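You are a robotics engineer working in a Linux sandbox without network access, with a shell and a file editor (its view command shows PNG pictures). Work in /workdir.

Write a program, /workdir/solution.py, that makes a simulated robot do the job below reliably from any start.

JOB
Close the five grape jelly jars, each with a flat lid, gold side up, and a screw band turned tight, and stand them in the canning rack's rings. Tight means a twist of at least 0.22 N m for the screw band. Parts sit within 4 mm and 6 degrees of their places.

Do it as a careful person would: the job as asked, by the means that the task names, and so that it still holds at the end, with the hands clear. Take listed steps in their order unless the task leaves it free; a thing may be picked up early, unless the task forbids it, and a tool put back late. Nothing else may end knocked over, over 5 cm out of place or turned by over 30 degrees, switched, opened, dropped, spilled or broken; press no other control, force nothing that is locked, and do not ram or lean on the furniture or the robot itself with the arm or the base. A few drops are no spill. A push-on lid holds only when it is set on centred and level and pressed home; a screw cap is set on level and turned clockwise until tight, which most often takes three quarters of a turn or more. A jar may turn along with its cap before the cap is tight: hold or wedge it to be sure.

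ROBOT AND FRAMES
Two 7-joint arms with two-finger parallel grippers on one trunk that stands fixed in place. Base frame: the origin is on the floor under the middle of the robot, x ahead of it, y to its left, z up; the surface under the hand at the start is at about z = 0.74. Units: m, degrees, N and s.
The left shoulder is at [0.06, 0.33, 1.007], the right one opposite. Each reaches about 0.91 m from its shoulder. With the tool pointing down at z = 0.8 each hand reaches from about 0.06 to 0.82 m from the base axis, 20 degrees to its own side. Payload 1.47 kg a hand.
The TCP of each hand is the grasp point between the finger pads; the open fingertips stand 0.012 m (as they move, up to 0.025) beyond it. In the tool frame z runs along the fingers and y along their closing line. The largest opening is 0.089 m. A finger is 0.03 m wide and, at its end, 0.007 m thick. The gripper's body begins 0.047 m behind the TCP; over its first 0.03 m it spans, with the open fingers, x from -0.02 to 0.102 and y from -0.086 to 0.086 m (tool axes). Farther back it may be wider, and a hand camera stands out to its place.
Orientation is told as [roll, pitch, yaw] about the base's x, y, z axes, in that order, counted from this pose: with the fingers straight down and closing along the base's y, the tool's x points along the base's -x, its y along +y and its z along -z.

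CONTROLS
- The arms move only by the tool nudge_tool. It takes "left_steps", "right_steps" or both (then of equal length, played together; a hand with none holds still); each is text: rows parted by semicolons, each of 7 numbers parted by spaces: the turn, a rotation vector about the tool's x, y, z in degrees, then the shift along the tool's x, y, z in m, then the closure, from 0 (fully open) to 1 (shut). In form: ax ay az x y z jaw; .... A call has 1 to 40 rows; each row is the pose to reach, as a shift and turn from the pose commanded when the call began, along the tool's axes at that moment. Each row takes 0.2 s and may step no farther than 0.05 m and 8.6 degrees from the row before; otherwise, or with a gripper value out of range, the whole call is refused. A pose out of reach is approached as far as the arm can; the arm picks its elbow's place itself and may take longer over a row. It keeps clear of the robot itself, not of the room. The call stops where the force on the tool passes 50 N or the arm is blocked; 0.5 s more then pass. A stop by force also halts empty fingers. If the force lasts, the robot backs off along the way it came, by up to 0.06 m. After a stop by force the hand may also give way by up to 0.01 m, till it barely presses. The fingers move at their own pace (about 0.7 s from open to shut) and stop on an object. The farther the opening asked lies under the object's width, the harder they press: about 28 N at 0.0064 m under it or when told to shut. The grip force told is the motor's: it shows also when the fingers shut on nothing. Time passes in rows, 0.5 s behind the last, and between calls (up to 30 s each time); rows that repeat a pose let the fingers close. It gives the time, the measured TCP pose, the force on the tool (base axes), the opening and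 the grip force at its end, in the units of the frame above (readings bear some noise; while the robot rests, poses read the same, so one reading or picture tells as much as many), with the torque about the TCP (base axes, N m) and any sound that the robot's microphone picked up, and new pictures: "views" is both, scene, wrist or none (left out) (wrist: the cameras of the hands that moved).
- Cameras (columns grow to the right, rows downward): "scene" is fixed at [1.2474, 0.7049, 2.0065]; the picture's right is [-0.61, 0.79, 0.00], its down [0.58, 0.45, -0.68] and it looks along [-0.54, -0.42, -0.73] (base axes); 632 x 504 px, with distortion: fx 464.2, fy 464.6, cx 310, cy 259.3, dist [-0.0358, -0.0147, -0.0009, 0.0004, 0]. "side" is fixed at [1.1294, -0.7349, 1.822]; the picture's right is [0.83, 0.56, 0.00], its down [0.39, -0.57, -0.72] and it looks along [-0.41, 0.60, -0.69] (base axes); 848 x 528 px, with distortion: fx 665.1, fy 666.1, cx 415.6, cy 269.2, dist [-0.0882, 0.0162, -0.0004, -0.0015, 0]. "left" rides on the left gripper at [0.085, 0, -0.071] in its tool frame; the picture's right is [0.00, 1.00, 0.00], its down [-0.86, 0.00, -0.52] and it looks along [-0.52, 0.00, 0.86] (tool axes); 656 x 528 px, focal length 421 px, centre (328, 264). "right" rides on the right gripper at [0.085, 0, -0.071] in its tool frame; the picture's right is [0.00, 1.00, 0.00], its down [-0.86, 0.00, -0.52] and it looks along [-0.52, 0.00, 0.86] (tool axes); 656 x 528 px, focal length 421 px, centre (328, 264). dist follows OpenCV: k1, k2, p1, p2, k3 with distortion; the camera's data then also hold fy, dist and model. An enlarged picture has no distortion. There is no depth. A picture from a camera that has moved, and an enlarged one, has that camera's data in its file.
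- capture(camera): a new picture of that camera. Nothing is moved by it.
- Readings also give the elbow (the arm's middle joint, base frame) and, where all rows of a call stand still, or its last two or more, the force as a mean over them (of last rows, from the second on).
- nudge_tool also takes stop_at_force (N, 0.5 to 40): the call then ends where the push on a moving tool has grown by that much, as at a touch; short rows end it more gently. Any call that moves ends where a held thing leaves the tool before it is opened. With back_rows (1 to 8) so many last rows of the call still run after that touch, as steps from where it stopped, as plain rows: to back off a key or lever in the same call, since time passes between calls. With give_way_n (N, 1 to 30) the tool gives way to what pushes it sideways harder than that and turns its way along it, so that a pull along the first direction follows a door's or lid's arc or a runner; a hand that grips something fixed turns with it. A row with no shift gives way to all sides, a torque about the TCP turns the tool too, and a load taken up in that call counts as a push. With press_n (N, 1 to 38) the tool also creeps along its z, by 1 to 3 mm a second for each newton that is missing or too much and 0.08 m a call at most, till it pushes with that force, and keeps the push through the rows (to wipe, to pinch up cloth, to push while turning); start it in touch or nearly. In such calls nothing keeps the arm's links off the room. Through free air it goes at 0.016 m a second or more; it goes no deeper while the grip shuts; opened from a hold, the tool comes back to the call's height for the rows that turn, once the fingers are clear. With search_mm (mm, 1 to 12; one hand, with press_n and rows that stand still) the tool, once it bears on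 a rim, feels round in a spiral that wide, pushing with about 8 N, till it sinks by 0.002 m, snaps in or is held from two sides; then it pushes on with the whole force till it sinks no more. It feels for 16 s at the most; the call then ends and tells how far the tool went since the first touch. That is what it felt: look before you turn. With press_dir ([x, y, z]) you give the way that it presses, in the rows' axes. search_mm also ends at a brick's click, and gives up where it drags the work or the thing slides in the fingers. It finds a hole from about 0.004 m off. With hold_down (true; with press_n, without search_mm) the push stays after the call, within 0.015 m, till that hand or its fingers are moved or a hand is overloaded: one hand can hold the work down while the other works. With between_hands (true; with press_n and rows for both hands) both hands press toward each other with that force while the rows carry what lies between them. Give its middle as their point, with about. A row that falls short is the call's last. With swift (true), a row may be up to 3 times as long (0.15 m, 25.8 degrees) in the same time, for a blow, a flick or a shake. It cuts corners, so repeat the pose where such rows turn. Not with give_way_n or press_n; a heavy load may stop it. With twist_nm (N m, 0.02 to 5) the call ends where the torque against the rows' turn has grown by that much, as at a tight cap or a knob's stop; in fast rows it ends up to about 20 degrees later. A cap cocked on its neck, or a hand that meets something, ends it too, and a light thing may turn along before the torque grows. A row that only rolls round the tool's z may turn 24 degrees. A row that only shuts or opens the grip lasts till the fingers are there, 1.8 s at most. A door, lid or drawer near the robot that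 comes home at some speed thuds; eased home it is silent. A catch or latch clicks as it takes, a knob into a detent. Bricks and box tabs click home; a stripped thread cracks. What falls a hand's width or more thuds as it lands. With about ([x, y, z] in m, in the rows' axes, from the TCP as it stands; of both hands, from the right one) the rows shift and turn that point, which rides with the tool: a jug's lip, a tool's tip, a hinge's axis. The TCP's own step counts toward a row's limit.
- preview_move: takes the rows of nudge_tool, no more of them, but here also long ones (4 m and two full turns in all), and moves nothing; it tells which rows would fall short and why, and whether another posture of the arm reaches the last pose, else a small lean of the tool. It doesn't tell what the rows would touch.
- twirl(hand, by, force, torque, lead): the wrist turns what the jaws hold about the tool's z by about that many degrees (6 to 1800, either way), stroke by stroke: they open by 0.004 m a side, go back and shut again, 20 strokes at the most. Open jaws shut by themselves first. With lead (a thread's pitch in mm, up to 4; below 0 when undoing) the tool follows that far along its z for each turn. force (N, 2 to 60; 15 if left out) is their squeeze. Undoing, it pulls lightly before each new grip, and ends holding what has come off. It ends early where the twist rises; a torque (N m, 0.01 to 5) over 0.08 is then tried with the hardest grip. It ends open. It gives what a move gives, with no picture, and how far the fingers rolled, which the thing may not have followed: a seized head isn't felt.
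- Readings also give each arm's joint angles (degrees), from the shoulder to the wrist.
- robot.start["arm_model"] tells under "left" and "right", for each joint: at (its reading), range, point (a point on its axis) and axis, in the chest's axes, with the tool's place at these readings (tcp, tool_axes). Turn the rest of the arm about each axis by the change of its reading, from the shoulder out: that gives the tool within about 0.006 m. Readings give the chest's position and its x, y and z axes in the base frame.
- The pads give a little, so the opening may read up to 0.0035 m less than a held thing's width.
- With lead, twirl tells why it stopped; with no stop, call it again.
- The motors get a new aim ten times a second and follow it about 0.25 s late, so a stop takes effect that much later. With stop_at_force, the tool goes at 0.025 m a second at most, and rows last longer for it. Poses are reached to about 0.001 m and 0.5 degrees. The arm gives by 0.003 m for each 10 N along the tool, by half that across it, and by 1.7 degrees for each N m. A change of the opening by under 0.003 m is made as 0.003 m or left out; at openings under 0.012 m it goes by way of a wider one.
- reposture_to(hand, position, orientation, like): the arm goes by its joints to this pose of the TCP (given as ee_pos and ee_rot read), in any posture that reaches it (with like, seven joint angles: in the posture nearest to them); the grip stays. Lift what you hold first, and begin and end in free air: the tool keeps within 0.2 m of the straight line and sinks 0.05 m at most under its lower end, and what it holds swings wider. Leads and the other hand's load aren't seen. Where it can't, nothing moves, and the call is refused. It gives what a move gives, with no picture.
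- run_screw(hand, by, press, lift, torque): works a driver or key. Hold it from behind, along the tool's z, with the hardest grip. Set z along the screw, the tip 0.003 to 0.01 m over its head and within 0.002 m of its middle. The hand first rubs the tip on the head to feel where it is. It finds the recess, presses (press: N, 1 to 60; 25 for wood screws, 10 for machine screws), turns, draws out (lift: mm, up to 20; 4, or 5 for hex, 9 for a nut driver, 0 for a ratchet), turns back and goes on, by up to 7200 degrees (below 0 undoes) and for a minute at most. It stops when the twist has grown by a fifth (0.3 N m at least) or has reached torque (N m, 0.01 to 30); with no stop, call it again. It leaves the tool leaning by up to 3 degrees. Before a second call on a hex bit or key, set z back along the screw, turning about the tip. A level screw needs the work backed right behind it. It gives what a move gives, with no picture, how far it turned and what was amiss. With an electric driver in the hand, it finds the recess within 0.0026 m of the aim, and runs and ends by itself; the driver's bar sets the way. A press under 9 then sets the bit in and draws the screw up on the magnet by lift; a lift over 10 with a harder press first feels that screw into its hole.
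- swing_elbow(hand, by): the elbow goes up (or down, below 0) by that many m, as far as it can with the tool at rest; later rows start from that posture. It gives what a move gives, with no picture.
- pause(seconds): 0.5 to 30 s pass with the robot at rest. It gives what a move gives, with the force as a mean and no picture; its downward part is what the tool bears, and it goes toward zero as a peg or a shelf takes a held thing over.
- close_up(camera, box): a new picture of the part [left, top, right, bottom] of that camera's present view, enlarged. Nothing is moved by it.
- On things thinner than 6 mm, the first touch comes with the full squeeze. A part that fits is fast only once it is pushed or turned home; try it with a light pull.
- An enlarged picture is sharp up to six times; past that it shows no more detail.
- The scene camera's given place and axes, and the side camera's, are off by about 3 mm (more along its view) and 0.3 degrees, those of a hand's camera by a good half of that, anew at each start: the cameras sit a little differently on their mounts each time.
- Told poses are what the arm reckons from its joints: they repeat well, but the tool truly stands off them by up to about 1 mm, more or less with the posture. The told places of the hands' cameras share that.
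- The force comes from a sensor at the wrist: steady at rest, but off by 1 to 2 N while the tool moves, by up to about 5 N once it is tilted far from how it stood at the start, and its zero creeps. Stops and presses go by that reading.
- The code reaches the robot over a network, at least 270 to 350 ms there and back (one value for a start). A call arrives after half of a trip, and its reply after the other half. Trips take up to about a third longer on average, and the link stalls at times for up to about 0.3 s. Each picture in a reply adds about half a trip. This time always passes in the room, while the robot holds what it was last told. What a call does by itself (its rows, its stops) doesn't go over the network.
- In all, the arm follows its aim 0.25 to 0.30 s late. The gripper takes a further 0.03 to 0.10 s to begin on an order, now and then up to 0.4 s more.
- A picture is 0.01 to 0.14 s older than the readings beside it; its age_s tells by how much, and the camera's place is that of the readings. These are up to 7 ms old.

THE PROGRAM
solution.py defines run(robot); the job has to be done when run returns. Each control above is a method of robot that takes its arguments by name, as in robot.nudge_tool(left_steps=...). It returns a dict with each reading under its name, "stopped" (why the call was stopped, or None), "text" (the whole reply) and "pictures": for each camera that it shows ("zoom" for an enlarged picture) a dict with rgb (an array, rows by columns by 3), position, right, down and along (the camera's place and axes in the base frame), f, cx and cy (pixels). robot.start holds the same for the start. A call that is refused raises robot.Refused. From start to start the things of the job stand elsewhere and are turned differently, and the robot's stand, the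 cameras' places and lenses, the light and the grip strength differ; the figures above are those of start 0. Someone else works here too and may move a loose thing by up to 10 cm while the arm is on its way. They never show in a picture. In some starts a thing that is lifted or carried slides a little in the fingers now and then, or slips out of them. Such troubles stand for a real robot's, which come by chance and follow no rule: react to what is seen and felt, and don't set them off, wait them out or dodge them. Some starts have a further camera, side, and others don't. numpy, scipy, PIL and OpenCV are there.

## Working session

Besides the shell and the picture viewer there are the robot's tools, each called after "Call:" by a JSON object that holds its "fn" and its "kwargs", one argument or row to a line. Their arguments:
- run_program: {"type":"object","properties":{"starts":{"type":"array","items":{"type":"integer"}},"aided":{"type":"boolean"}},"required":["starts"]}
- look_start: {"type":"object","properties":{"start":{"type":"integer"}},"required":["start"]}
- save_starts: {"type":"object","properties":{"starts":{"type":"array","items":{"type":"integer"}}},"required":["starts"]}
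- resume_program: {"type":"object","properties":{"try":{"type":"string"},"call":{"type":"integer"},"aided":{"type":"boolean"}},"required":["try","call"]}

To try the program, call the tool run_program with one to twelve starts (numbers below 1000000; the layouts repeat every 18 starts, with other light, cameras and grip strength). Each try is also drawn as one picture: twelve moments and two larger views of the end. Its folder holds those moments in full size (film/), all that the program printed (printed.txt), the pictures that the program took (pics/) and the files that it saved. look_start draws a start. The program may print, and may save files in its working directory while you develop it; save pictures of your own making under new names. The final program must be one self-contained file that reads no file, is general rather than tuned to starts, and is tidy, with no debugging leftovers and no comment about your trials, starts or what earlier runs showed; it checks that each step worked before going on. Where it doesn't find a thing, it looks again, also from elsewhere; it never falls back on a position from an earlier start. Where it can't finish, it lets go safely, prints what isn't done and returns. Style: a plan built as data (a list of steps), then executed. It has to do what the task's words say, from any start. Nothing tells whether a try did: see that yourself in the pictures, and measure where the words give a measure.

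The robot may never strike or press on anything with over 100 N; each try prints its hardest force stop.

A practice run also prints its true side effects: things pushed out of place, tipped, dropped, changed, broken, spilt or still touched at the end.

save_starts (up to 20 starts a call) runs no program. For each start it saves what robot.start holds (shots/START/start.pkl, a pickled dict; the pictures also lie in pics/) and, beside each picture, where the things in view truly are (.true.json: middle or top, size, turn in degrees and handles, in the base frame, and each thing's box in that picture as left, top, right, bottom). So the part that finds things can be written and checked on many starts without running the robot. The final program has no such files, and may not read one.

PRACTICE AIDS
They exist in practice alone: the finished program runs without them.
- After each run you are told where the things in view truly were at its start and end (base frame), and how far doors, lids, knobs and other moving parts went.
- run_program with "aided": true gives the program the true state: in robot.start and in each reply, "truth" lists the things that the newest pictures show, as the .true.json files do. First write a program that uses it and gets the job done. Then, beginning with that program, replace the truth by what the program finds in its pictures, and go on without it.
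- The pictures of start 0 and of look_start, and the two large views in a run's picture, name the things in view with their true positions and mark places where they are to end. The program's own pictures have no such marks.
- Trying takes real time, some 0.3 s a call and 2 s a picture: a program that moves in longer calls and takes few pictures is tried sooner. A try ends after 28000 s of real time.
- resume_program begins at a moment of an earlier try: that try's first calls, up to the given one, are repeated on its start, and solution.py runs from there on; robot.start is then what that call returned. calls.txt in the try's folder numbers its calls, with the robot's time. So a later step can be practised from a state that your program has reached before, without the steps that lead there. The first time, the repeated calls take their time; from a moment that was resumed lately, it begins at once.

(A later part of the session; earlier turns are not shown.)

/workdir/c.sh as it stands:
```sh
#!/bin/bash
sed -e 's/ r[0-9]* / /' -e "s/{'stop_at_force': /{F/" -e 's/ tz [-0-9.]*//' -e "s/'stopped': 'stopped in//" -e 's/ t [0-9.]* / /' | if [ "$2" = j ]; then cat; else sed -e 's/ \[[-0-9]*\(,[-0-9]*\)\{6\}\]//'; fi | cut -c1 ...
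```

Call:
{"fn": "run_program", "kwargs": {
  "starts": [0,1,2,3,5,6,8,9,10,13,14,16],
  "aided": true
}}

```text
start 0: the program ran to its end; ended at 1113 s after 427 calls; force stops 0; side effects: none; picture: runs/027_start0/film.png
truly, at the start (base frame, m): canning rack middle [0.669, 0.177, 0.771], turned -92.0 degrees; grape jelly jar middle [0.499, 0.5, 0.796], turned 160.0 degrees; flat lid middle [0.67, -0.005, 0.758], turned -90.0 degrees; grape jelly jar middle [0.59, 0.371, 0.796], turned 11.0 degrees; flat lid middle [0.67, -0.095, 0.758], turned -90.0 degrees; grape jelly jar middle [0.61, 0.47, 0.796], turned -90.0 degrees; flat lid middle [0.67, -0.185, 0.758], turned -90.0 degrees; grape jelly jar middle [0.729, 0.579, 0.796], turned -150.0 degrees; flat lid middle [0.751, -0.05, 0.758], turned -90.0 degrees; grape jelly jar middle [0.688, 0.39, 0.796], turned -98.0 degrees; flat lid middle [0.751, -0.14, 0.758], turned -90.0 degrees; screw band middle [0.508, -0.005, 0.757], turned -90.0 degrees; screw band middle [0.508, -0.095, 0.757], turned -90.0 degrees; screw band middle [0.508, -0.185, 0.757], turned -90.0 degrees; screw band middle [0.588, -0.05, 0.757], turned -90.0 degrees; screw band middle [0.588, -0.18, 0.757], turned 177.0 degrees
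truly, at the end (base frame, m): canning rack middle [0.672, 0.182, 0.771], turned -92.0 degrees; grape jelly jar middle [0.499, 0.5, 0.796], turned 160.0 degrees; flat lid middle [0.604, 0.056, 0.773], turned -124.0 degrees; grape jelly jar middle [0.565, 0.083, 0.772], turned -123.0 degrees; flat lid middle [0.67, -0.095, 0.758], turned -90.0 degrees; grape jelly jar middle [0.61, 0.47, 0.796], turned -90.0 degrees; flat lid middle [0.67, -0.185, 0.758], turned -90.0 degrees; grape jelly jar middle [0.729, 0.579, 0.796], turned -150.0 degrees; flat lid middle [0.751, -0.05, 0.758], turned -90.0 degrees; grape jelly jar middle [0.688, 0.39, 0.796], turned -98.0 degrees; flat lid middle [0.751, -0.14, 0.758], turned -90.0 degrees; screw band middle [0.6, 0.059, 0.773], turned 54.0 degrees; screw band middle [0.508, -0.095, 0.757], turned -90.0 degrees; screw band middle [0.508, -0.185, 0.757], turned -90.0 degrees; screw band middle [0.588, -0.05, 0.757], turned -90.0 degrees; screw band middle [0.588, -0.18, 0.757], turned 177.0 degrees
Setback at "stand jar 1 in the rack": something slipped in the left hand
Setback at "stand jar 1 in the rack": the closed jar is not to be seen
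Setback at "stand jar 1 in the rack": the closed jar is not to be seen
Setback at "stand jar 1 in the rack": the closed jar is not to be seen
Setback at "stand jar 1 in the rack": the closed jar is not to be seen
Setback at "stand jar 1 in the rack": the closed jar is not to be seen
Setback at "stand jar 1 in the rack": the closed jar is not to be seen
Setback at "stand jar 1 in the rack": the closed jar is not to be seen
Not done: stand jar 1 in the rack; bring jar 2 to the work place; lay a lid on jar 2; centre the lid of jar 2; set a band on jar 2; tighten the band of jar 2; stand jar 2 in the rack; take the hands clear
calls 427 clock 1112.7 real 2195

start 1: the program ran to its end; ended at 869 s after 358 calls; force stops 0; side effects: none; picture: runs/027_start1/film.png
truly, at the start (base frame, m): canning rack middle [0.648, 0.135, 0.771], turned -10.0 degrees; grape jelly jar middle [0.451, 0.438, 0.796], turned 6.0 degrees; flat lid middle [0.62, -0.055, 0.758], turned -90.0 degrees; grape jelly jar middle [0.482, 0.34, 0.796], turned -81.0 degrees; flat lid middle [0.62, -0.145, 0.758], turned -90.0 degrees; grape jelly jar middle [0.56, 0.42, 0.796], turned -90.0 degrees; flat lid middle [0.62, -0.235, 0.758], turned -90.0 degrees; grape jelly jar middle [0.63, 0.518, 0.796], turned -27.0 degrees; flat lid middle [0.701, -0.1, 0.758], turned -90.0 degrees; grape jelly jar middle [0.622, 0.325, 0.796], turned 69.0 degrees; flat lid middle [0.701, -0.19, 0.758], turned -90.0 degrees; screw band middle [0.458, -0.055, 0.757], turned -90.0 degrees; screw band middle [0.458, -0.145, 0.757], turned -90.0 degrees; screw band middle [0.458, -0.235, 0.757], turned -90.0 degrees; screw band middle [0.538, -0.1, 0.757], turned -90.0 degrees; screw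 band middle [0.538, -0.19, 0.757], turned -90.0 degrees
truly, at the end (base frame, m): canning rack middle [0.649, 0.137, 0.771], turned -11.0 degrees; grape jelly jar middle [0.451, 0.438, 0.796], turned 6.0 degrees; flat lid middle [0.723, 0.145, 0.841], turned -38.0 degrees; grape jelly jar middle [0.723, 0.145, 0.793], turned -76.0 degrees; flat lid middle [0.681, 0.068, 0.841], turned -91.0 degrees; grape jelly jar middle [0.56, 0.42, 0.796], turned -90.0 degrees; flat lid middle [0.62, -0.236, 0.758], turned -90.0 degrees; grape jelly jar middle [0.63, 0.518, 0.796], turned -27.0 degrees; flat lid middle [0.701, -0.1, 0.758], turned -90.0 degrees; grape jelly jar middle [0.681, 0.069, 0.793], turned 8.0 degrees; flat lid middle [0.701, -0.19, 0.758], turned -90.0 degrees; screw band middle [0.723, 0.145, 0.836], turned -90.0 degrees; screw band middle [0.458, -0.146, 0.757], turned -90.0 degrees; screw band middle [0.458, -0.236, 0.757], turned -90.0 degrees; screw band middle [0.681, 0.069, 0.836], turned -90.0 degrees; screw band middle [0.538, -0.191, 0.757], turned -90.0 degrees
Setback at "stand jar 1 in the rack": something slipped in the left hand
Setback at "stand jar 2 in the rack": something slipped in the left hand
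All five jars are closed tight and stand in the rack.
calls 358 clock 868.3 real 2139

start 2: the program ran to its end; ended at 1448 s after 665 calls; force stops 0; side effects: none; picture: runs/027_start2/film.png
truly, at the start (base frame, m): canning rack middle [0.629, 0.041, 0.771], turned 84.0 degrees; grape jelly jar middle [0.497, 0.416, 0.796], turned 73.0 degrees; flat lid middle [0.62, -0.153, 0.758], turned -89.0 degrees; grape jelly jar middle [0.467, 0.249, 0.796], turned 88.0 degrees; flat lid middle [0.621, -0.243, 0.758], turned -89.0 degrees; grape jelly jar middle [0.56, 0.32, 0.796], turned -90.0 degrees; flat lid middle [0.622, -0.333, 0.758], turned -89.0 degrees; grape jelly jar middle [0.672, 0.425, 0.796], turned 160.0 degrees; flat lid middle [0.701, -0.198, 0.758], turned -89.0 degrees; grape jelly jar middle [0.638, 0.24, 0.796], turned -98.0 degrees; flat lid middle [0.702, -0.288, 0.758], turned -89.0 degrees; screw band middle [0.458, -0.155, 0.757], turned -89.0 degrees; screw band middle [0.459, -0.245, 0.757], turned -89.0 degrees; screw band middle [0.46, -0.335, 0.757], turned -89.0 degrees; screw band middle [0.538, -0.199, 0.757], turned -89.0 degrees; screw band middle [0.539, -0.289, 0.757], turned -89.0 degrees
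truly, at the end (base frame, m): canning rack middle [0.629, 0.041, 0.771], turned 84.0 degrees; grape jelly jar middle [0.497, 0.416, 0.796], turned 73.0 degrees; flat lid middle [0.685, -0.01, 0.841], turned -60.0 degrees; grape jelly jar middle [0.685, -0.01, 0.793], turned 75.0 degrees; flat lid middle [0.469, 0.057, 0.742], turned -11.0 degrees; grape jelly jar middle [0.56, 0.32, 0.796], turned -90.0 degrees; flat lid middle [0.622, -0.333, 0.758], turned -89.0 degrees; grape jelly jar middle [0.672, 0.425, 0.796], turned 160.0 degrees; flat lid middle [0.459, 0.121, 0.836], turned -42.0 degrees; grape jelly jar middle [0.46, 0.122, 0.788], turned -93.0 degrees; flat lid middle [0.702, -0.288, 0.758], turned -89.0 degrees; screw band middle [0.685, -0.01, 0.836], turned 47.0 degrees; screw band middle [0.459, -0.245, 0.757], turned -89.0 degrees; screw band middle [0.46, -0.335, 0.757], turned -89.0 degrees; screw band middle [0.54, -0.199, 0.757], turned -85.0 degrees; screw band middle [0.539, -0.289, 0.757], turned -89.0 degrees
Setback at "lay a lid on jar 1": the jar is not to be seen as it was left
Setback at "set a band on jar 2": the jar is not to be seen as it was left
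Setback at "set a band on jar 2": a part is not where it was seen
Setback at "set a band on jar 2": a part is not where it was seen
Setback at "set a band on jar 2": a part is not where it was seen
Setback at "set a band on jar 2": a part is not where it was seen
Setback at "set a band on jar 2": a part is not where it was seen
Setback at "set a band on jar 2": the right hand did not reach its aim
Setback at "set a band on jar 2": a part is not where it was seen
Not done: set a band on jar 2; tighten the band of jar 2; stand jar 2 in the rack; take the hands clear
calls 665 clock 1447.7 real 3066

start 3: the program ran to its end; ended at 1077 s after 461 calls; force stops 0; side effects: none; picture: runs/027_start3/film.png
truly, at the start (base frame, m): canning rack middle [0.661, 0.201, 0.771], turned 4.0 degrees; grape jelly jar middle [0.609, 0.573, 0.796], turned -51.0 degrees; flat lid middle [0.67, -0.005, 0.758], turned -90.0 degrees; grape jelly jar middle [0.532, 0.39, 0.796], turned -81.0 degrees; flat lid middle [0.67, -0.095, 0.758], turned -90.0 degrees; grape jelly jar middle [0.61, 0.47, 0.796], turned -90.0 degrees; flat lid middle [0.67, -0.185, 0.758], turned -90.0 degrees; grape jelly jar middle [0.73, 0.482, 0.796], turned -14.0 degrees; flat lid middle [0.751, -0.05, 0.758], turned -90.0 degrees; grape jelly jar middle [0.709, 0.384, 0.796], turned -115.0 degrees; flat lid middle [0.751, -0.14, 0.758], turned -90.0 degrees; screw band middle [0.508, -0.005, 0.757], turned -90.0 degrees; screw band middle [0.508, -0.095, 0.757], turned -90.0 degrees; screw band middle [0.508, -0.185, 0.757], turned -90.0 degrees; screw band middle [0.588, -0.05, 0.757], turned -90.0 degrees; screw band middle [0.588, -0.14, 0.757], turned -90.0 degrees
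truly, at the end (base frame, m): canning rack middle [0.739, 0.177, 0.771], turned 4.0 degrees; grape jelly jar middle [0.609, 0.573, 0.796], turned -51.0 degrees; flat lid middle [0.809, 0.205, 0.841], turned -48.0 degrees; grape jelly jar middle [0.809, 0.206, 0.793], turned -94.0 degrees; flat lid middle [0.787, 0.121, 0.841], turned 73.0 degrees; grape jelly jar middle [0.61, 0.47, 0.796], turned -90.0 degrees; flat lid middle [0.67, -0.185, 0.758], turned -90.0 degrees; grape jelly jar middle [0.73, 0.482, 0.796], turned -14.0 degrees; flat lid middle [0.751, -0.05, 0.758], turned -90.0 degrees; grape jelly jar middle [0.786, 0.121, 0.793], turned -65.0 degrees; flat lid middle [0.751, -0.14, 0.758], turned -90.0 degrees; screw band middle [0.809, 0.206, 0.836], turned -160.0 degrees; screw band middle [0.508, -0.095, 0.757], turned -90.0 degrees; screw band middle [0.508, -0.185, 0.757], turned -90.0 degrees; screw band middle [0.786, 0.121, 0.836], turned 53.0 degrees; screw band middle [0.588, -0.14, 0.757], turned -90.0 degrees
Setback at "tighten the band of jar 1": the jar is not to be seen as it was left
Setback at "tighten the band of jar 1": the band had to come off again
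Setback at "tighten the band of jar 1": the jar has to go back to the work place
Setback at "stand jar 2 in the rack": a part is not where it was seen
Setback at "stand jar 2 in the rack": the left hand did not reach its aim
Setback at "stand jar 2 in the rack": the left hand does not come up
Setback at "stand jar 2 in the rack": the left hand does not come up
Setback at "stand jar 2 in the rack": the left hand does not come up
Setback at "stand jar 2 in the rack": the left hand does not come up
Setback at "stand jar 2 in the rack": the left hand does not come up
Setback at "stand jar 2 in the rack": the left hand does not come up
Not done: stand jar 2 in the rack; take the hands clear
calls 461 clock 1076.6 real 2656

start 5: the program ran to its end; ended at 1061 s after 440 calls; force stops 0; side effects: none; picture: runs/027_start5/film.png
truly, at the start (base frame, m): canning rack middle [0.683, 0.189, 0.771], turned -91.0 degrees; grape jelly jar middle [0.608, 0.572, 0.796], turned 0.0 degrees; flat lid middle [0.67, -0.005, 0.758], turned -90.0 degrees; grape jelly jar middle [0.558, 0.375, 0.796], turned 143.0 degrees; flat lid middle [0.67, -0.095, 0.758], turned -90.0 degrees; grape jelly jar middle [0.602, 0.471, 0.796], turned -90.0 degrees; flat lid middle [0.67, -0.185, 0.758], turned -90.0 degrees; grape jelly jar middle [0.72, 0.551, 0.796], turned 125.0 degrees; flat lid middle [0.751, -0.05, 0.758], turned -90.0 degrees; grape jelly jar middle [0.696, 0.427, 0.796], turned 2.0 degrees; flat lid middle [0.751, -0.14, 0.758], turned -90.0 degrees; screw band middle [0.508, -0.005, 0.757], turned -90.0 degrees; screw band middle [0.508, -0.095, 0.757], turned -90.0 degrees; screw band middle [0.508, -0.185, 0.757], turned -90.0 degrees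; screw band middle [0.588, -0.05, 0.757], turned -90.0 degrees; screw band middle [0.588, -0.14, 0.757], turned -90.0 degrees
truly, at the end (base frame, m): canning rack middle [0.683, 0.189, 0.771], turned -91.0 degrees; grape jelly jar middle [0.608, 0.572, 0.796], turned 0.0 degrees; flat lid middle [0.757, 0.187, 0.841], turned 19.0 degrees; grape jelly jar middle [0.757, 0.187, 0.793], turned 124.0 degrees; flat lid middle [0.706, 0.259, 0.841], turned -58.0 degrees; grape jelly jar middle [0.706, 0.259, 0.793], turned 161.0 degrees; flat lid middle [0.67, -0.185, 0.758], turned -90.0 degrees; grape jelly jar middle [0.72, 0.551, 0.796], turned 125.0 degrees; flat lid middle [0.751, -0.05, 0.758], turned -90.0 degrees; grape jelly jar middle [0.696, 0.427, 0.796], turned 2.0 degrees; flat lid middle [0.751, -0.14, 0.758], turned -90.0 degrees; screw band middle [0.757, 0.187, 0.836], turned 56.0 degrees; screw band middle [0.508, -0.095, 0.757], turned -90.0 degrees; screw band middle [0.508, -0.185, 0.757], turned -90.0 degrees; screw band middle [0.706, 0.259, 0.836], turned -91.0 degrees; screw band middle [0.588, -0.14, 0.757], turned -90.0 degrees
Setback at "lay a lid on jar 1": the jar is not under the lid
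Setback at "set a band on jar 1": the jar is not under the band
Setback at "bring jar 2 to the work place": something slipped in the left hand
Setback at "set a band on jar 2": the right fingers did not close on their part
All five jars are closed tight and stand in the rack.
calls 440 clock 1060.6 real 2471

start 6: the program ran to its end; ended at 1346 s after 502 calls; force stops 0; side effects: none; picture: runs/027_start6/film.png
truly, at the start (base frame, m): canning rack middle [0.627, 0.188, 0.771], turned -91.0 degrees; grape jelly jar middle [0.458, 0.497, 0.796], turned -15.0 degrees; flat lid middle [0.62, -0.005, 0.758], turned -90.0 degrees; grape jelly jar middle [0.496, 0.371, 0.796], turned -111.0 degrees; flat lid middle [0.62, -0.095, 0.758], turned -90.0 degrees; grape jelly jar middle [0.56, 0.47, 0.796], turned -90.0 degrees; flat lid middle [0.62, -0.185, 0.758], turned -90.0 degrees; grape jelly jar middle [0.699, 0.574, 0.793], turned -52.0 degrees; flat lid middle [0.701, -0.05, 0.758], turned -90.0 degrees; grape jelly jar middle [0.642, 0.379, 0.796], turned -102.0 degrees; flat lid middle [0.701, -0.14, 0.758], turned -90.0 degrees; screw band middle [0.458, -0.005, 0.757], turned -90.0 degrees; screw band middle [0.458, -0.095, 0.757], turned -90.0 degrees; screw band middle [0.458, -0.185, 0.757], turned -90.0 degrees; screw band middle [0.538, -0.05, 0.757], turned -90.0 degrees; screw band middle [0.538, -0.14, 0.757], turned -90.0 degrees
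truly, at the end (base frame, m): canning rack middle [0.633, 0.19, 0.771], turned -90.0 degrees; grape jelly jar middle [0.458, 0.497, 0.796], turned -15.0 degrees; flat lid middle [0.354, 0.161, 0.771], turned -110.0 degrees; grape jelly jar middle [0.401, 0.151, 0.771], turned -102.0 degrees; flat lid middle [0.62, -0.095, 0.758], turned -90.0 degrees; grape jelly jar middle [0.56, 0.47, 0.796], turned -90.0 degrees; flat lid middle [0.62, -0.185, 0.758], turned -90.0 degrees; grape jelly jar middle [0.699, 0.574, 0.793], turned -52.0 degrees; flat lid middle [0.701, -0.05, 0.758], turned -90.0 degrees; grape jelly jar middle [0.642, 0.379, 0.796], turned -102.0 degrees; flat lid middle [0.701, -0.14, 0.758], turned -90.0 degrees; screw band middle [0.359, 0.16, 0.77], turned -102.0 degrees; screw band middle [0.458, -0.095, 0.757], turned -90.0 degrees; screw band middle [0.458, -0.185, 0.757], turned -90.0 degrees; screw band middle [0.538, -0.05, 0.757], turned -90.0 degrees; screw band middle [0.538, -0.14, 0.757], turned -90.0 degrees
Setback at "stand jar 1 in the rack": something slipped in the left hand
Setback at "stand jar 1 in the rack": the closed jar is not to be seen
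Setback at "stand jar 1 in the rack": the closed jar is not to be seen
Setback at "stand jar 1 in the rack": the closed jar is not to be seen
Setback at "stand jar 1 in the rack": the closed jar is not to be seen
Setback at "stand jar 1 in the rack": the closed jar is not to be seen
Setback at "stand jar 1 in the rack": the closed jar is not to be seen
Setback at "stand jar 1 in the rack": the closed jar is not to be seen
Not done: stand jar 1 in the rack; bring jar 2 to the work place; lay a lid on jar 2; centre the lid of jar 2; set a band on jar 2; tighten the band of jar 2; stand jar 2 in the rack; take the hands clear
calls 502 clock 1344.9 real 2723

start 8: the program ran to its end; ended at 1282 s after 499 calls; force stops 0; side effects: none; picture: runs/027_start8/film.png
truly, at the start (base frame, m): canning rack middle [0.593, 0.098, 0.771], turned -89.0 degrees; grape jelly jar middle [0.458, 0.424, 0.796], turned -135.0 degrees; flat lid middle [0.62, -0.105, 0.758], turned -90.0 degrees; grape jelly jar middle [0.475, 0.302, 0.796], turned 42.0 degrees; flat lid middle [0.62, -0.195, 0.758], turned -90.0 degrees; grape jelly jar middle [0.574, 0.375, 0.796], turned -92.0 degrees; flat lid middle [0.62, -0.285, 0.758], turned -90.0 degrees; grape jelly jar middle [0.654, 0.474, 0.796], turned -96.0 degrees; flat lid middle [0.701, -0.15, 0.758], turned -90.0 degrees; grape jelly jar middle [0.649, 0.292, 0.796], turned -100.0 degrees; flat lid middle [0.701, -0.24, 0.758], turned -90.0 degrees; screw band middle [0.458, -0.105, 0.757], turned -90.0 degrees; screw band middle [0.458, -0.195, 0.757], turned -90.0 degrees; screw band middle [0.458, -0.285, 0.757], turned -90.0 degrees; screw band middle [0.538, -0.15, 0.757], turned -90.0 degrees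; screw band middle [0.542, -0.307, 0.757], turned -6.0 degrees
truly, at the end (base frame, m): canning rack middle [0.593, 0.098, 0.771], turned -89.0 degrees; grape jelly jar middle [0.458, 0.424, 0.796], turned -135.0 degrees; flat lid middle [0.355, 0.236, 0.771], turned 70.0 degrees; grape jelly jar middle [0.4, 0.22, 0.772], turned 70.0 degrees; flat lid middle [0.62, -0.195, 0.758], turned -90.0 degrees; grape jelly jar middle [0.574, 0.375, 0.796], turned -92.0 degrees; flat lid middle [0.62, -0.285, 0.758], turned -90.0 degrees; grape jelly jar middle [0.654, 0.474, 0.796], turned -96.0 degrees; flat lid middle [0.701, -0.15, 0.758], turned -90.0 degrees; grape jelly jar middle [0.649, 0.292, 0.796], turned -100.0 degrees; flat lid middle [0.701, -0.24, 0.758], turned -90.0 degrees; screw band middle [0.36, 0.234, 0.772], turned 70.0 degrees; screw band middle [0.458, -0.195, 0.757], turned -90.0 degrees; screw band middle [0.458, -0.285, 0.757], turned -90.0 degrees; screw band middle [0.538, -0.15, 0.757], turned -90.0 degrees; screw band middle [0.542, -0.307, 0.757], turned -6.0 degrees
Setback at "bring jar 1 to the work place": something slipped in the left hand
Setback at "stand jar 1 in the rack": something slipped in the left hand
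Setback at "stand jar 1 in the rack": the closed jar is not to be seen
Setback at "stand jar 1 in the rack": the closed jar is not to be seen
Setback at "stand jar 1 in the rack": the closed jar is not to be seen
Setback at "stand jar 1 in the rack": the closed jar is not to be seen
Setback at "stand jar 1 in the rack": the closed jar is not to be seen
Setback at "stand jar 1 in the rack": the closed jar is not to be seen
Setback at "stand jar 1 in the rack": the closed jar is not to be seen
Not done: stand jar 1 in the rack; bring jar 2 to the work place; lay a lid on jar 2; centre the lid of jar 2; set a band on jar 2; tighten the band of jar 2; stand jar 2 in the rack; take the hands clear
calls 499 clock 1281.3 real 2561

start 9: the program ran to its end; ended at 824 s after 347 calls; force stops 0; side effects: none; picture: runs/027_start9/film.png
truly, at the start (base frame, m): canning rack middle [0.716, 0.23, 0.771], turned -89.0 degrees; grape jelly jar middle [0.578, 0.616, 0.796], turned -105.0 degrees; flat lid middle [0.72, 0.045, 0.758], turned -90.0 degrees; grape jelly jar middle [0.562, 0.441, 0.796], turned 165.0 degrees; flat lid middle [0.72, -0.045, 0.758], turned -90.0 degrees; grape jelly jar middle [0.654, 0.535, 0.796], turned -91.0 degrees; flat lid middle [0.72, -0.135, 0.758], turned -90.0 degrees; grape jelly jar middle [0.872, 0.603, 0.788], turned 57.0 degrees; flat lid middle [0.801, 0.0, 0.758], turned -90.0 degrees; grape jelly jar middle [0.746, 0.513, 0.796], turned -2.0 degrees; flat lid middle [0.801, -0.09, 0.758], turned -90.0 degrees; screw band middle [0.547, 0.091, 0.755], turned 9.0 degrees; screw band middle [0.558, -0.045, 0.757], turned -90.0 degrees; screw band middle [0.558, -0.135, 0.757], turned -90.0 degrees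; screw band middle [0.638, 0.0, 0.757], turned -90.0 degrees; screw band middle [0.638, -0.09, 0.757], turned -90.0 degrees
truly, at the end (base frame, m): canning rack middle [0.716, 0.231, 0.771], turned -89.0 degrees; grape jelly jar middle [0.578, 0.616, 0.796], turned -105.0 degrees; flat lid middle [0.792, 0.232, 0.841], turned -138.0 degrees; grape jelly jar middle [0.792, 0.232, 0.793], turned 85.0 degrees; flat lid middle [0.737, 0.302, 0.841], turned -46.0 degrees; grape jelly jar middle [0.737, 0.302, 0.793], turned -173.0 degrees; flat lid middle [0.72, -0.135, 0.758], turned -90.0 degrees; grape jelly jar middle [0.872, 0.603, 0.788], turned 57.0 degrees; flat lid middle [0.801, 0.0, 0.758], turned -90.0 degrees; grape jelly jar middle [0.746, 0.513, 0.796], turned -2.0 degrees; flat lid middle [0.801, -0.09, 0.758], turned -90.0 degrees; screw band middle [0.792, 0.232, 0.836], turned -73.0 degrees; screw band middle [0.558, -0.045, 0.757], turned -90.0 degrees; screw band middle [0.558, -0.135, 0.757], turned -90.0 degrees; screw band middle [0.737, 0.302, 0.836], turned -96.0 degrees; screw band middle [0.638, -0.09, 0.757], turned -90.0 degrees
Setback at "stand jar 1 in the rack": something slipped in the left hand
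All five jars are closed tight and stand in the rack.
calls 347 clock 822.9 real 2001

start 10: the program ran to its end; ended at 706 s after 305 calls; force stops 0; side effects: none; picture: runs/027_start10/film.png
truly, at the start (base frame, m): canning rack middle [0.688, 0.134, 0.771], turned 85.0 degrees; grape jelly jar middle [0.502, 0.411, 0.796], turned 158.0 degrees; flat lid middle [0.67, -0.055, 0.758], turned -90.0 degrees; grape jelly jar middle [0.605, 0.382, 0.796], turned 68.0 degrees; flat lid middle [0.67, -0.145, 0.758], turned -90.0 degrees; grape jelly jar middle [0.638, 0.477, 0.796], turned -101.0 degrees; flat lid middle [0.67, -0.235, 0.758], turned -90.0 degrees; grape jelly jar middle [0.742, 0.49, 0.796], turned -61.0 degrees; flat lid middle [0.751, -0.1, 0.758], turned -90.0 degrees; grape jelly jar middle [0.7, 0.384, 0.796], turned -109.0 degrees; flat lid middle [0.751, -0.19, 0.758], turned -90.0 degrees; screw band middle [0.508, -0.055, 0.757], turned -90.0 degrees; screw band middle [0.508, -0.145, 0.757], turned -90.0 degrees; screw band middle [0.508, -0.235, 0.757], turned -90.0 degrees; screw band middle [0.588, -0.1, 0.757], turned -90.0 degrees; screw band middle [0.588, -0.19, 0.757], turned -90.0 degrees
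truly, at the end (base frame, m): canning rack middle [0.688, 0.134, 0.771], turned 85.0 degrees; grape jelly jar middle [0.746, 0.084, 0.793], turned 88.0 degrees; flat lid middle [0.754, 0.173, 0.841], turned -46.0 degrees; grape jelly jar middle [0.754, 0.174, 0.793], turned 38.0 degrees; flat lid middle [0.746, 0.084, 0.841], turned -60.0 degrees; grape jelly jar middle [0.638, 0.477, 0.796], turned -101.0 degrees; flat lid middle [0.67, -0.235, 0.758], turned -90.0 degrees; grape jelly jar middle [0.742, 0.49, 0.796], turned -61.0 degrees; flat lid middle [0.751, -0.1, 0.758], turned -90.0 degrees; grape jelly jar middle [0.7, 0.384, 0.796], turned -109.0 degrees; flat lid middle [0.751, -0.19, 0.758], turned -90.0 degrees; screw band middle [0.754, 0.174, 0.836], turned 58.0 degrees; screw band middle [0.508, -0.145, 0.757], turned -90.0 degrees; screw band middle [0.508, -0.235, 0.757], turned -90.0 degrees; screw band middle [0.746, 0.084, 0.836], turned -89.0 degrees; screw band middle [0.588, -0.19, 0.757], turned -90.0 degrees
All five jars are closed tight and stand in the rack.
calls 305 clock 705.2 real 1818

start 13: the program ran to its end; ended at 869 s after 354 calls; force stops 0; side effects: none; picture: runs/027_start13/film.png
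truly, at the start (base frame, m): canning rack middle [0.733, 0.235, 0.771], turned -9.0 degrees; grape jelly jar middle [0.54, 0.62, 0.796], turned -114.0 degrees; flat lid middle [0.67, 0.045, 0.758], turned -90.0 degrees; grape jelly jar middle [0.524, 0.439, 0.796], turned 58.0 degrees; flat lid middle [0.67, -0.045, 0.758], turned -90.0 degrees; grape jelly jar middle [0.603, 0.528, 0.796], turned -100.0 degrees; flat lid middle [0.67, -0.135, 0.758], turned -90.0 degrees; grape jelly jar middle [0.727, 0.588, 0.796], turned 167.0 degrees; flat lid middle [0.751, 0.0, 0.758], turned -90.0 degrees; grape jelly jar middle [0.689, 0.462, 0.796], turned 135.0 degrees; flat lid middle [0.751, -0.09, 0.758], turned -90.0 degrees; screw band middle [0.53, 0.11, 0.753], turned 93.0 degrees; screw band middle [0.508, -0.045, 0.757], turned -90.0 degrees; screw band middle [0.517, -0.183, 0.755], turned -113.0 degrees; screw band middle [0.588, 0.0, 0.757], turned -90.0 degrees; screw band middle [0.588, -0.09, 0.757], turned -90.0 degrees
truly, at the end (base frame, m): canning rack middle [0.733, 0.235, 0.771], turned -9.0 degrees; grape jelly jar middle [0.54, 0.62, 0.796], turned -114.0 degrees; flat lid middle [0.807, 0.246, 0.841], turned -48.0 degrees; grape jelly jar middle [0.806, 0.247, 0.793], turned 36.0 degrees; flat lid middle [0.743, 0.309, 0.841], turned -41.0 degrees; grape jelly jar middle [0.603, 0.528, 0.796], turned -100.0 degrees; flat lid middle [0.67, -0.135, 0.758], turned -90.0 degrees; grape jelly jar middle [0.727, 0.588, 0.796], turned 167.0 degrees; flat lid middle [0.751, 0.0, 0.758], turned -90.0 degrees; grape jelly jar middle [0.743, 0.309, 0.793], turned 113.0 degrees; flat lid middle [0.751, -0.09, 0.758], turned -90.0 degrees; screw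 band middle [0.806, 0.247, 0.836], turned 120.0 degrees; screw band middle [0.508, -0.045, 0.757], turned -90.0 degrees; screw band middle [0.517, -0.183, 0.755], turned -113.0 degrees; screw band middle [0.743, 0.309, 0.836], turned -40.0 degrees; screw band middle [0.588, -0.09, 0.757], turned -90.0 degrees
Setback at "stand jar 1 in the rack": something slipped in the left hand
Setback at "stand jar 2 in the rack": something slipped in the left hand
All five jars are closed tight and stand in the rack.
calls 354 clock 868.5 real 2143

start 14: the program ran to its end; ended at 1373 s after 574 calls; force stops 0; side effects: none; picture: runs/027_start14/film.png
truly, at the start (base frame, m): canning rack middle [0.603, 0.148, 0.771], turned -96.0 degrees; grape jelly jar middle [0.508, 0.51, 0.796], turned 160.0 degrees; flat lid middle [0.67, -0.055, 0.758], turned -90.0 degrees; grape jelly jar middle [0.527, 0.363, 0.796], turned -86.0 degrees; flat lid middle [0.67, -0.145, 0.758], turned -90.0 degrees; grape jelly jar middle [0.611, 0.437, 0.796], turned -95.0 degrees; flat lid middle [0.67, -0.235, 0.758], turned -90.0 degrees; grape jelly jar middle [0.696, 0.51, 0.796], turned -75.0 degrees; flat lid middle [0.751, -0.1, 0.758], turned -90.0 degrees; grape jelly jar middle [0.616, 0.333, 0.796], turned 179.0 degrees; flat lid middle [0.751, -0.19, 0.758], turned -90.0 degrees; screw band middle [0.508, -0.055, 0.757], turned -90.0 degrees; screw band middle [0.508, -0.145, 0.757], turned -90.0 degrees; screw band middle [0.508, -0.235, 0.757], turned -90.0 degrees; screw band middle [0.588, -0.1, 0.757], turned -90.0 degrees; screw band middle [0.588, -0.19, 0.757], turned -90.0 degrees
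truly, at the end (base frame, m): canning rack middle [0.603, 0.148, 0.771], turned -96.0 degrees; grape jelly jar middle [0.508, 0.51, 0.796], turned 160.0 degrees; flat lid middle [0.633, 0.217, 0.841], turned -36.0 degrees; grape jelly jar middle [0.805, 0.136, 0.772], turned 65.0 degrees; flat lid middle [0.849, 0.117, 0.773], turned -121.0 degrees; grape jelly jar middle [0.611, 0.437, 0.796], turned -95.0 degrees; flat lid middle [0.67, -0.235, 0.758], turned -90.0 degrees; grape jelly jar middle [0.696, 0.51, 0.796], turned -75.0 degrees; flat lid middle [0.751, -0.1, 0.758], turned -90.0 degrees; grape jelly jar middle [0.633, 0.217, 0.793], turned 166.0 degrees; flat lid middle [0.751, -0.19, 0.758], turned -90.0 degrees; screw band middle [0.633, 0.217, 0.836], turned -135.0 degrees; screw band middle [0.508, -0.145, 0.757], turned -90.0 degrees; screw band middle [0.508, -0.235, 0.757], turned -90.0 degrees; screw band middle [0.844, 0.118, 0.773], turned 66.0 degrees; screw band middle [0.588, -0.19, 0.757], turned -90.0 degrees
Setback at "stand jar 1 in the rack": something slipped in the left hand
Setback at "stand jar 2 in the rack": something slipped in the left hand
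Setback at "stand jar 2 in the rack": the closed jar is not to be seen
Setback at "stand jar 2 in the rack": the closed jar is not to be seen
Setback at "stand jar 2 in the rack": the closed jar is not to be seen
Setback at "stand jar 2 in the rack": the closed jar is not to be seen
Setback at "stand jar 2 in the rack": the closed jar is not to be seen
Setback at "stand jar 2 in the rack": the closed jar is not to be seen
Setback at "stand jar 2 in the rack": the closed jar is not to be seen
Not done: stand jar 2 in the rack; take the hands clear
calls 574 clock 1372.0 real 3089

start 16: the program ran to its end; ended at 884 s after 390 calls; force stops 0; side effects: none; picture: runs/027_start16/film.png
truly, at the start (base frame, m): canning rack middle [0.605, 0.175, 0.771], turned -91.0 degrees; grape jelly jar middle [0.482, 0.55, 0.796], turned -104.0 degrees; flat lid middle [0.62, -0.005, 0.758], turned -90.0 degrees; grape jelly jar middle [0.482, 0.39, 0.796], turned -81.0 degrees; flat lid middle [0.62, -0.095, 0.758], turned -90.0 degrees; grape jelly jar middle [0.56, 0.47, 0.796], turned -90.0 degrees; flat lid middle [0.62, -0.185, 0.758], turned -90.0 degrees; grape jelly jar middle [0.638, 0.55, 0.796], turned -70.0 degrees; flat lid middle [0.701, -0.05, 0.758], turned -90.0 degrees; grape jelly jar middle [0.66, 0.373, 0.796], turned 150.0 degrees; flat lid middle [0.701, -0.14, 0.758], turned -90.0 degrees; screw band middle [0.458, -0.005, 0.757], turned -90.0 degrees; screw band middle [0.458, -0.095, 0.757], turned -90.0 degrees; screw band middle [0.502, -0.222, 0.757], turned -173.0 degrees; screw band middle [0.538, -0.05, 0.757], turned -90.0 degrees; screw band middle [0.538, -0.14, 0.757], turned -90.0 degrees
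truly, at the end (base frame, m): canning rack middle [0.605, 0.175, 0.771], turned -91.0 degrees; grape jelly jar middle [0.482, 0.55, 0.796], turned -104.0 degrees; flat lid middle [0.679, 0.173, 0.841], turned -37.0 degrees; grape jelly jar middle [0.679, 0.173, 0.793], turned -106.0 degrees; flat lid middle [0.628, 0.246, 0.841], turned -45.0 degrees; grape jelly jar middle [0.56, 0.47, 0.796], turned -90.0 degrees; flat lid middle [0.62, -0.185, 0.758], turned -90.0 degrees; grape jelly jar middle [0.638, 0.55, 0.796], turned -70.0 degrees; flat lid middle [0.701, -0.05, 0.758], turned -90.0 degrees; grape jelly jar middle [0.628, 0.247, 0.793], turned 87.0 degrees; flat lid middle [0.701, -0.14, 0.758], turned -90.0 degrees; screw band middle [0.679, 0.173, 0.836], turned 41.0 degrees; screw band middle [0.458, -0.095, 0.757], turned -90.0 degrees; screw band middle [0.502, -0.222, 0.757], turned -173.0 degrees; screw band middle [0.628, 0.247, 0.836], turned -78.0 degrees; screw band middle [0.538, -0.14, 0.757], turned -90.0 degrees
Setback at "lay a lid on jar 1": the lid does not lie on the jar
Setback at "centre the lid of jar 1": the lid had caught on the rim
Setback at "lay a lid on jar 2": something slipped in the right hand
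All five jars are closed tight and stand in the rack.
calls 390 clock 883.5 real 2102
```

```bash
cd /workdir; for s in 0 6 8 14; do echo "--- $s"; n=$(grep -n "closed jar is not to be seen" runs/027_start$s/log.txt | head -1 | cut -d: -f1); m=$(grep -n "== RECOVER" runs/027_start$s/log.txt | awk -F: -v n=$n '$1<n{l=$1}END{print l}'); sed -n "$((m-2)),${n}p" runs/027_start$s/log.txt | grep -E "TRUTH|fit .* band|nudge l .* 0.0888|REFUSED|TROUBLE" | sed 's/moved \[[^]]*\]//' | ./c.sh 150 | head -24; done
```

```text
--- 0
!!!! TROUBLE 157 something slipped in the left hand
   TRUTH after loosening [(' lid', [0.604, 0.056, 0.773], 89), (' jar', [0.565, 0.083, 0.772], 89), ('band', [0.6, 0.059, 0.773], 89)]
164 nudge l 1  [0.42,0.4303,1.0205] [-0.1,10.1,-179.9] [0.3,0.5,-0.6] w 0.0888 0.1 
169 nudge l 11  [0.481,0.1205,0.9124] [0.2,9.9,153.6] [0.2,0.5,-0.5] w 0.0888 0.1 
   fit 170 band [0.4722 0.1292 0.86  ] tilt 5.6 score 0.1  ERR [-127.7   71.    78.5] 89
171 nudge l 6  [0.5887,0.1371,0.9106] [-0.2,10.1,159.6] [0.2,0.6,-0.7] w 0.0888 0.1 
   fit 172 band [0.5999 0.1433 0.8455] tilt 7.8 score 0.14  ERR [-0.8 85.2 64. ] 89
173 nudge l 23  [0.4491,0.2061,0.9289] [-38.6,22.7,49.0] [1.6,0.7,-0.9] w 0.0888 0.1 
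   fit 174 band [0.5304 0.109  0.7688] tilt 84.1 score 0.3  ERR [-62.8  45.1  -5. ] 89
   fit 174 band [0.5178 0.1131 0.8031] tilt 62.0 score 0.27  ERR [-75.7  50.5  26.2] 89
   fit 174 band [0.5192 0.1165 0.7846] tilt 88.7 score 0.3  ERR [-73.4  53.3  11.4] 89
   fit 174 band [0.5174 0.1133 0.8038] tilt 62.4 score 0.27  ERR [-76.1  50.7  26.8] 89
   fit 174 band [0.5297 0.1094 0.7699] tilt 84.8 score 0.32  ERR [-63.5  45.5  -3.9] 89
175 nudge l 5  [0.4486,0.2056,0.9695] [-38.5,22.7,49.0] [1.5,0.8,-0.7] w 0.0888 0.2 
178 nudge l 11  [0.4811,0.1207,0.9117] [0.0,10.2,153.5] [0.4,0.6,-0.8] w 0.0888 0.1 
   fit 179 band [0.4714 0.1319 0.8532] tilt 3.7 score 0.11  ERR [-128.2   73.2   71.7] 89
180 nudge l 7  [0.6043,0.1428,0.9098] [0.0,9.5,161.3] [0.4,0.7,-0.5] w 0.0888 0.0 
   fit 181 band [0.6156 0.1321 0.8294] tilt 23.6 score 0.23  ERR [16.7 76.3 48.6] 89
182 nudge l 6  [0.6041,0.1429,0.9705] [0.0,9.5,161.2] [0.2,0.5,-0.8] w 0.0888 0.1 
185 nudge l 11  [0.4825,0.1208,0.9104] [0.1,10.1,153.4] [0.3,0.8,-0.7] w 0.0888 0.1 
   fit 186 band [0.4714 0.1325 0.8501] tilt 4.3 score 0.1  ERR [-128.3   74.1   68.6] 89
187 nudge l 6  [0.5921,0.1221,0.9105] [0.0,10.0,158.8] [0.5,0.5,-0.6] w 0.0888 0.0 
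   fit 188 band [0.6041 0.1308 0.8283] tilt 13.0 score 0.15  ERR [ 6.  71.8 47.1] 89
189 nudge l 11  [0.7098,-0.1149,0.9113] [0.1,30.0,145.7] [0.9,0.7,-0.9] w 0.0888 0.0 
--- 6
!!!! TROUBLE 156 something slipped in the left hand
   TRUTH after loosening [(' lid', [0.354, 0.161, 0.771], 90), (' jar', [0.401, 0.151, 0.771], 90), (' jar', [0.699, 0.574, 0.793], 15), ('band', [0.3
   fit 169 band [0.4517 0.1306 0.8539] tilt 40.8 score 0.21  ERR [ 88.9 -33.5  77.5] 90
   fit 171 band [ 0.5116 -0.0266  0.8536] tilt 18.6 score 0.14  ERR [-27.1  20.8  88.5] 0
   fit 173 band [ 0.5104 -0.1029  0.8538] tilt 27.7 score 0.21  ERR [-24.   35.6  89.3] 0
   fit 175 band [0.4448 0.1418 0.7737] tilt 88.9 score 0.38  ERR [ 77.5 -16.3   3.6] 90
   fit 175 band [0.4533 0.1402 0.8   ] tilt 66.9 score 0.27  ERR [ 86.6 -18.5  26.7] 90
   fit 175 band [0.456  0.141  0.7849] tilt 93.5 score 0.3  ERR [ 88.9 -16.6  15.5] 90
   fit 175 band [0.4302 0.1373 0.8187] tilt 63.8 score 0.27  ERR [ 63.8 -20.7  45. ] 90
   fit 175 band [0.4453 0.1416 0.7744] tilt 89.1 score 0.39  ERR [ 78.  -16.5   4.2] 90
   fit 180 band [0.4515 0.1304 0.8547] tilt 40.4 score 0.21  ERR [ 88.8 -33.6  78.2] 90
   fit 182 band [ 0.5511 -0.0832  0.8361] tilt 22.7 score 0.22  ERR [ 16.  -34.8  71.2] 0
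   fit 184 band [0.4452 0.1415 0.7743] tilt 89.2 score 0.38  ERR [ 77.9 -16.7   4.2] 90
   fit 184 band [0.4508 0.1383 0.7893] tilt 80.7 score 0.27  ERR [ 83.7 -19.5  18. ] 90
   fit 184 band [0.4554 0.1405 0.7846] tilt 93.1 score 0.34  ERR [ 88.2 -17.3  15.1] 90
   fit 184 band [0.4564 0.1352 0.8078] tilt 67.0 score 0.24  ERR [ 90.2 -21.7  34.5] 90
   fit 184 band [0.4463 0.1414 0.7757] tilt 89.6 score 0.37  ERR [ 79.  -16.7   5.7] 90
   fit 189 band [0.4513 0.1284 0.854 ] tilt 36.6 score 0.21  ERR [ 89.4 -35.8  77.2] 90
   fit 191 band [ 0.5174 -0.0377  0.8587] tilt 20.8 score 0.13  ERR [-21.3   9.4  93.7] 0
   fit 193 band [ 0.6611 -0.1075  0.8485] tilt 7.2 score 0.19  ERR [122.1  32.2  83.1] 0
   fit 195 band [0.3542 0.1463 0.767 ] tilt 89.1 score 0.12  ERR [  3.7 -12.4  -3.1] 90
   fit 195 band [0.384  0.1396 0.8027] tilt 74.4 score 0.19  ERR [ 32.9 -22.3  30.4] 90
   fit 195 band [0.3778 0.1382 0.8093] tilt 87.7 score 0.18  ERR [ 27.2 -20.5  39. ] 90
   fit 195 band [0.3824 0.1374 0.8182] tilt 68.7 score 0.24  ERR [ 30.3 -18.7  45.1] 90
--- 8
!!!! TROUBLE 181 something slipped in the left hand
   TRUTH after loosening [(' lid', [0.355, 0.236, 0.771], 90), (' jar', [0.4, 0.22, 0.772], 90), ('band', [0.36, 0.234, 0.772], 90)]
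   fit 194 band [0.4389 0.1892 0.8456] tilt 1.0 score 0.16  ERR [ 78.9 -44.7  65.1] 90
   fit 196 band [ 0.5302 -0.0956  0.8346] tilt 0.8 score 0.1  ERR [-7.8 54.3 69.1] 0
   fit 198 band [ 0.6617 -0.0814  0.8512] tilt 33.3 score 0.1  ERR [126.2  64.7  87.1] 0
   fit 200 band [0.4437 0.2038 0.7757] tilt 89.2 score 0.41  ERR [ 75.7 -27.4   3.6] 90
   fit 200 band [0.4482 0.2037 0.7938] tilt 69.3 score 0.3  ERR [ 80.6 -28.1  18.8] 90
   fit 200 band [0.4486 0.2035 0.7841] tilt 88.1 score 0.3  ERR [ 80.5 -28.   11.8] 90
   fit 200 band [0.4594 0.202  0.815 ] tilt 64.1 score 0.29  ERR [ 92.  -30.1  39.3] 90
   fit 200 band [0.4419 0.2047 0.7727] tilt 88.8 score 0.37  ERR [ 73.8 -26.6   0.5] 90
   fit 205 band [0.4392 0.1867 0.8638] tilt 22.9 score 0.17  ERR [ 78.8 -44.1  84. ] 90
   fit 207 band [ 0.5503 -0.0826  0.8398] tilt 3.1 score 0.11  ERR [11.9 67.6 74.4] 0
   fit 209 band [ 0.6647 -0.1017  0.8292] tilt 9.9 score 0.13  ERR [125.4  47.6  63.8] 0
   fit 211 band [0.44   0.2046 0.7667] tilt 92.5 score 0.38  ERR [ 72.  -26.5  -4.9] 90
   fit 211 band [0.4388 0.2068 0.7864] tilt 54.8 score 0.3  ERR [ 71.9 -27.5   9.5] 90
   fit 211 band [0.4533 0.2026 0.7832] tilt 91.1 score 0.29  ERR [ 85.5 -28.   11.3] 90
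   fit 211 band [0.4611 0.2041 0.8154] tilt 67.8 score 0.27  ERR [ 93.3 -28.6  40.2] 90
   fit 211 band [0.4403 0.2044 0.7673] tilt 92.5 score 0.39  ERR [ 72.3 -26.8  -4.3] 90
   fit 216 band [0.4471 0.1891 0.8618] tilt 32.7 score 0.17  ERR [ 83.6 -47.8  82.7] 90
   fit 218 band [ 0.6451 -0.1944  0.8294] tilt 31.0 score 0.23  ERR [109.1 -48.3  65.1] 0
   fit 220 band [ 0.5368 -0.2461  0.8443] tilt 1.4 score 0.17  ERR [-5.3 61.1 78.8] 0
   fit 225 band [0.448  0.1888 0.8616] tilt 33.0 score 0.16  ERR [ 84.2 -47.9  82.5] 90
   fit 227 band [0.4429 0.2037 0.7745] tilt 89.1 score 0.42  ERR [ 74.9 -27.5   2.4] 90
   fit 227 band [0.4473 0.2031 0.7929] tilt 68.0 score 0.31  ERR [ 79.7 -28.5  17.7] 90
--- 14
!!!! TROUBLE 318 something slipped in the left hand
   TRUTH after loosening [(' jar', [0.805, 0.136, 0.772], 89), (' lid', [0.848, 0.116, 0.773], 89), ('band', [0.844, 0.118, 0.773], 89)]
325 nudge l 1  [0.4203,0.4297,1.0204] [-0.1,9.9,179.8] [0.5,0.6,0.1] w 0.0888 0.0 
330 nudge l 12  [0.4677,0.0361,0.9101] [0.1,10.2,144.4] [0.5,0.9,0.2] w 0.0888 0.0 
   fit 331 band [0.479  0.0467 0.8302] tilt 27.9 score 0.12  ERR [-25.4 190.1  65.7] 0
332 nudge l 9  [0.5661,-0.1518,0.9112] [0.1,10.0,136.5] [0.4,0.7,0.2] w 0.0888 0.0 
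   fit 333 band [ 0.5547 -0.1564  0.8626] tilt 22.5 score 0.21  ERR [-30.3  34.9  97.7] 0
334 nudge l 5  [0.5654,-0.1516,0.9694] [0.1,10.0,136.5] [0.6,0.6,0.2] w 0.0888 0.0 
337 nudge l 12  [0.4659,0.0335,0.9105] [0.1,10.1,144.2] [0.8,0.9,0.1] w 0.0888 0.0 
   fit 338 band [0.479  0.0469 0.8311] tilt 26.9 score 0.13  ERR [-25.2 191.4  66.5] 0
339 nudge l 11  [0.7275,-0.0653,0.9111] [-0.1,29.8,149.2] [0.4,1.1,0.2] w 0.0888 0.0 
   fit 340 band [ 0.7175 -0.0624  0.8358] tilt 6.1 score 0.12  ERR [130.3 127.1  70.3] 0
341 nudge l 11  [0.6223,0.1877,0.9021] [2.8,60.2,167.6] [0.7,0.8,-0.5] w 0.0888 0.0 
   fit 342 band [0.7611 0.155  0.7764] tilt 90.5 score 0.37  ERR [-75.2  33.4   3.5] 89
   fit 342 band [0.7597 0.1556 0.7836] tilt 80.0 score 0.28  ERR [-76.8  33.9   9.1] 89
   fit 342 band [0.75   0.1575 0.793 ] tilt 89.2 score 0.25  ERR [-85.9  37.1  19.9] 89
   fit 342 band [0.7521 0.1536 0.8053] tilt 62.8 score 0.26  ERR [-84.7  33.6  28.4] 89
   fit 342 band [0.7655 0.1542 0.7674] tilt 93.4 score 0.36  ERR [-70.9  32.5  -5.1] 89
343 nudge l 6  [0.6222,0.1881,0.97] [2.7,60.2,167.6] [0.8,0.9,0.2] w 0.0888 0.0 
346 nudge l 12  [0.4684,0.0367,0.9112] [-0.1,10.2,144.4] [0.5,0.9,0.2] w 0.0888 0.0 
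   fit 347 band [0.4789 0.0472 0.8312] tilt 28.7 score 0.11  ERR [-25.1 191.8  66.7] 0
348 nudge l 10  [0.7083,-0.092,0.9109] [-0.2,29.8,146.9] [0.8,0.8,0.2] w 0.0888 0.0 
   fit 349 band [ 0.7073 -0.0796  0.8516] tilt 25.0 score 0.12  ERR [122.6 111.7  86.9] 0
350 nudge l 5  [0.7083,-0.0913,0.9699] [-0.2,29.8,146.9] [0.8,1.0,-0.1] w 0.0888 0.1 
```

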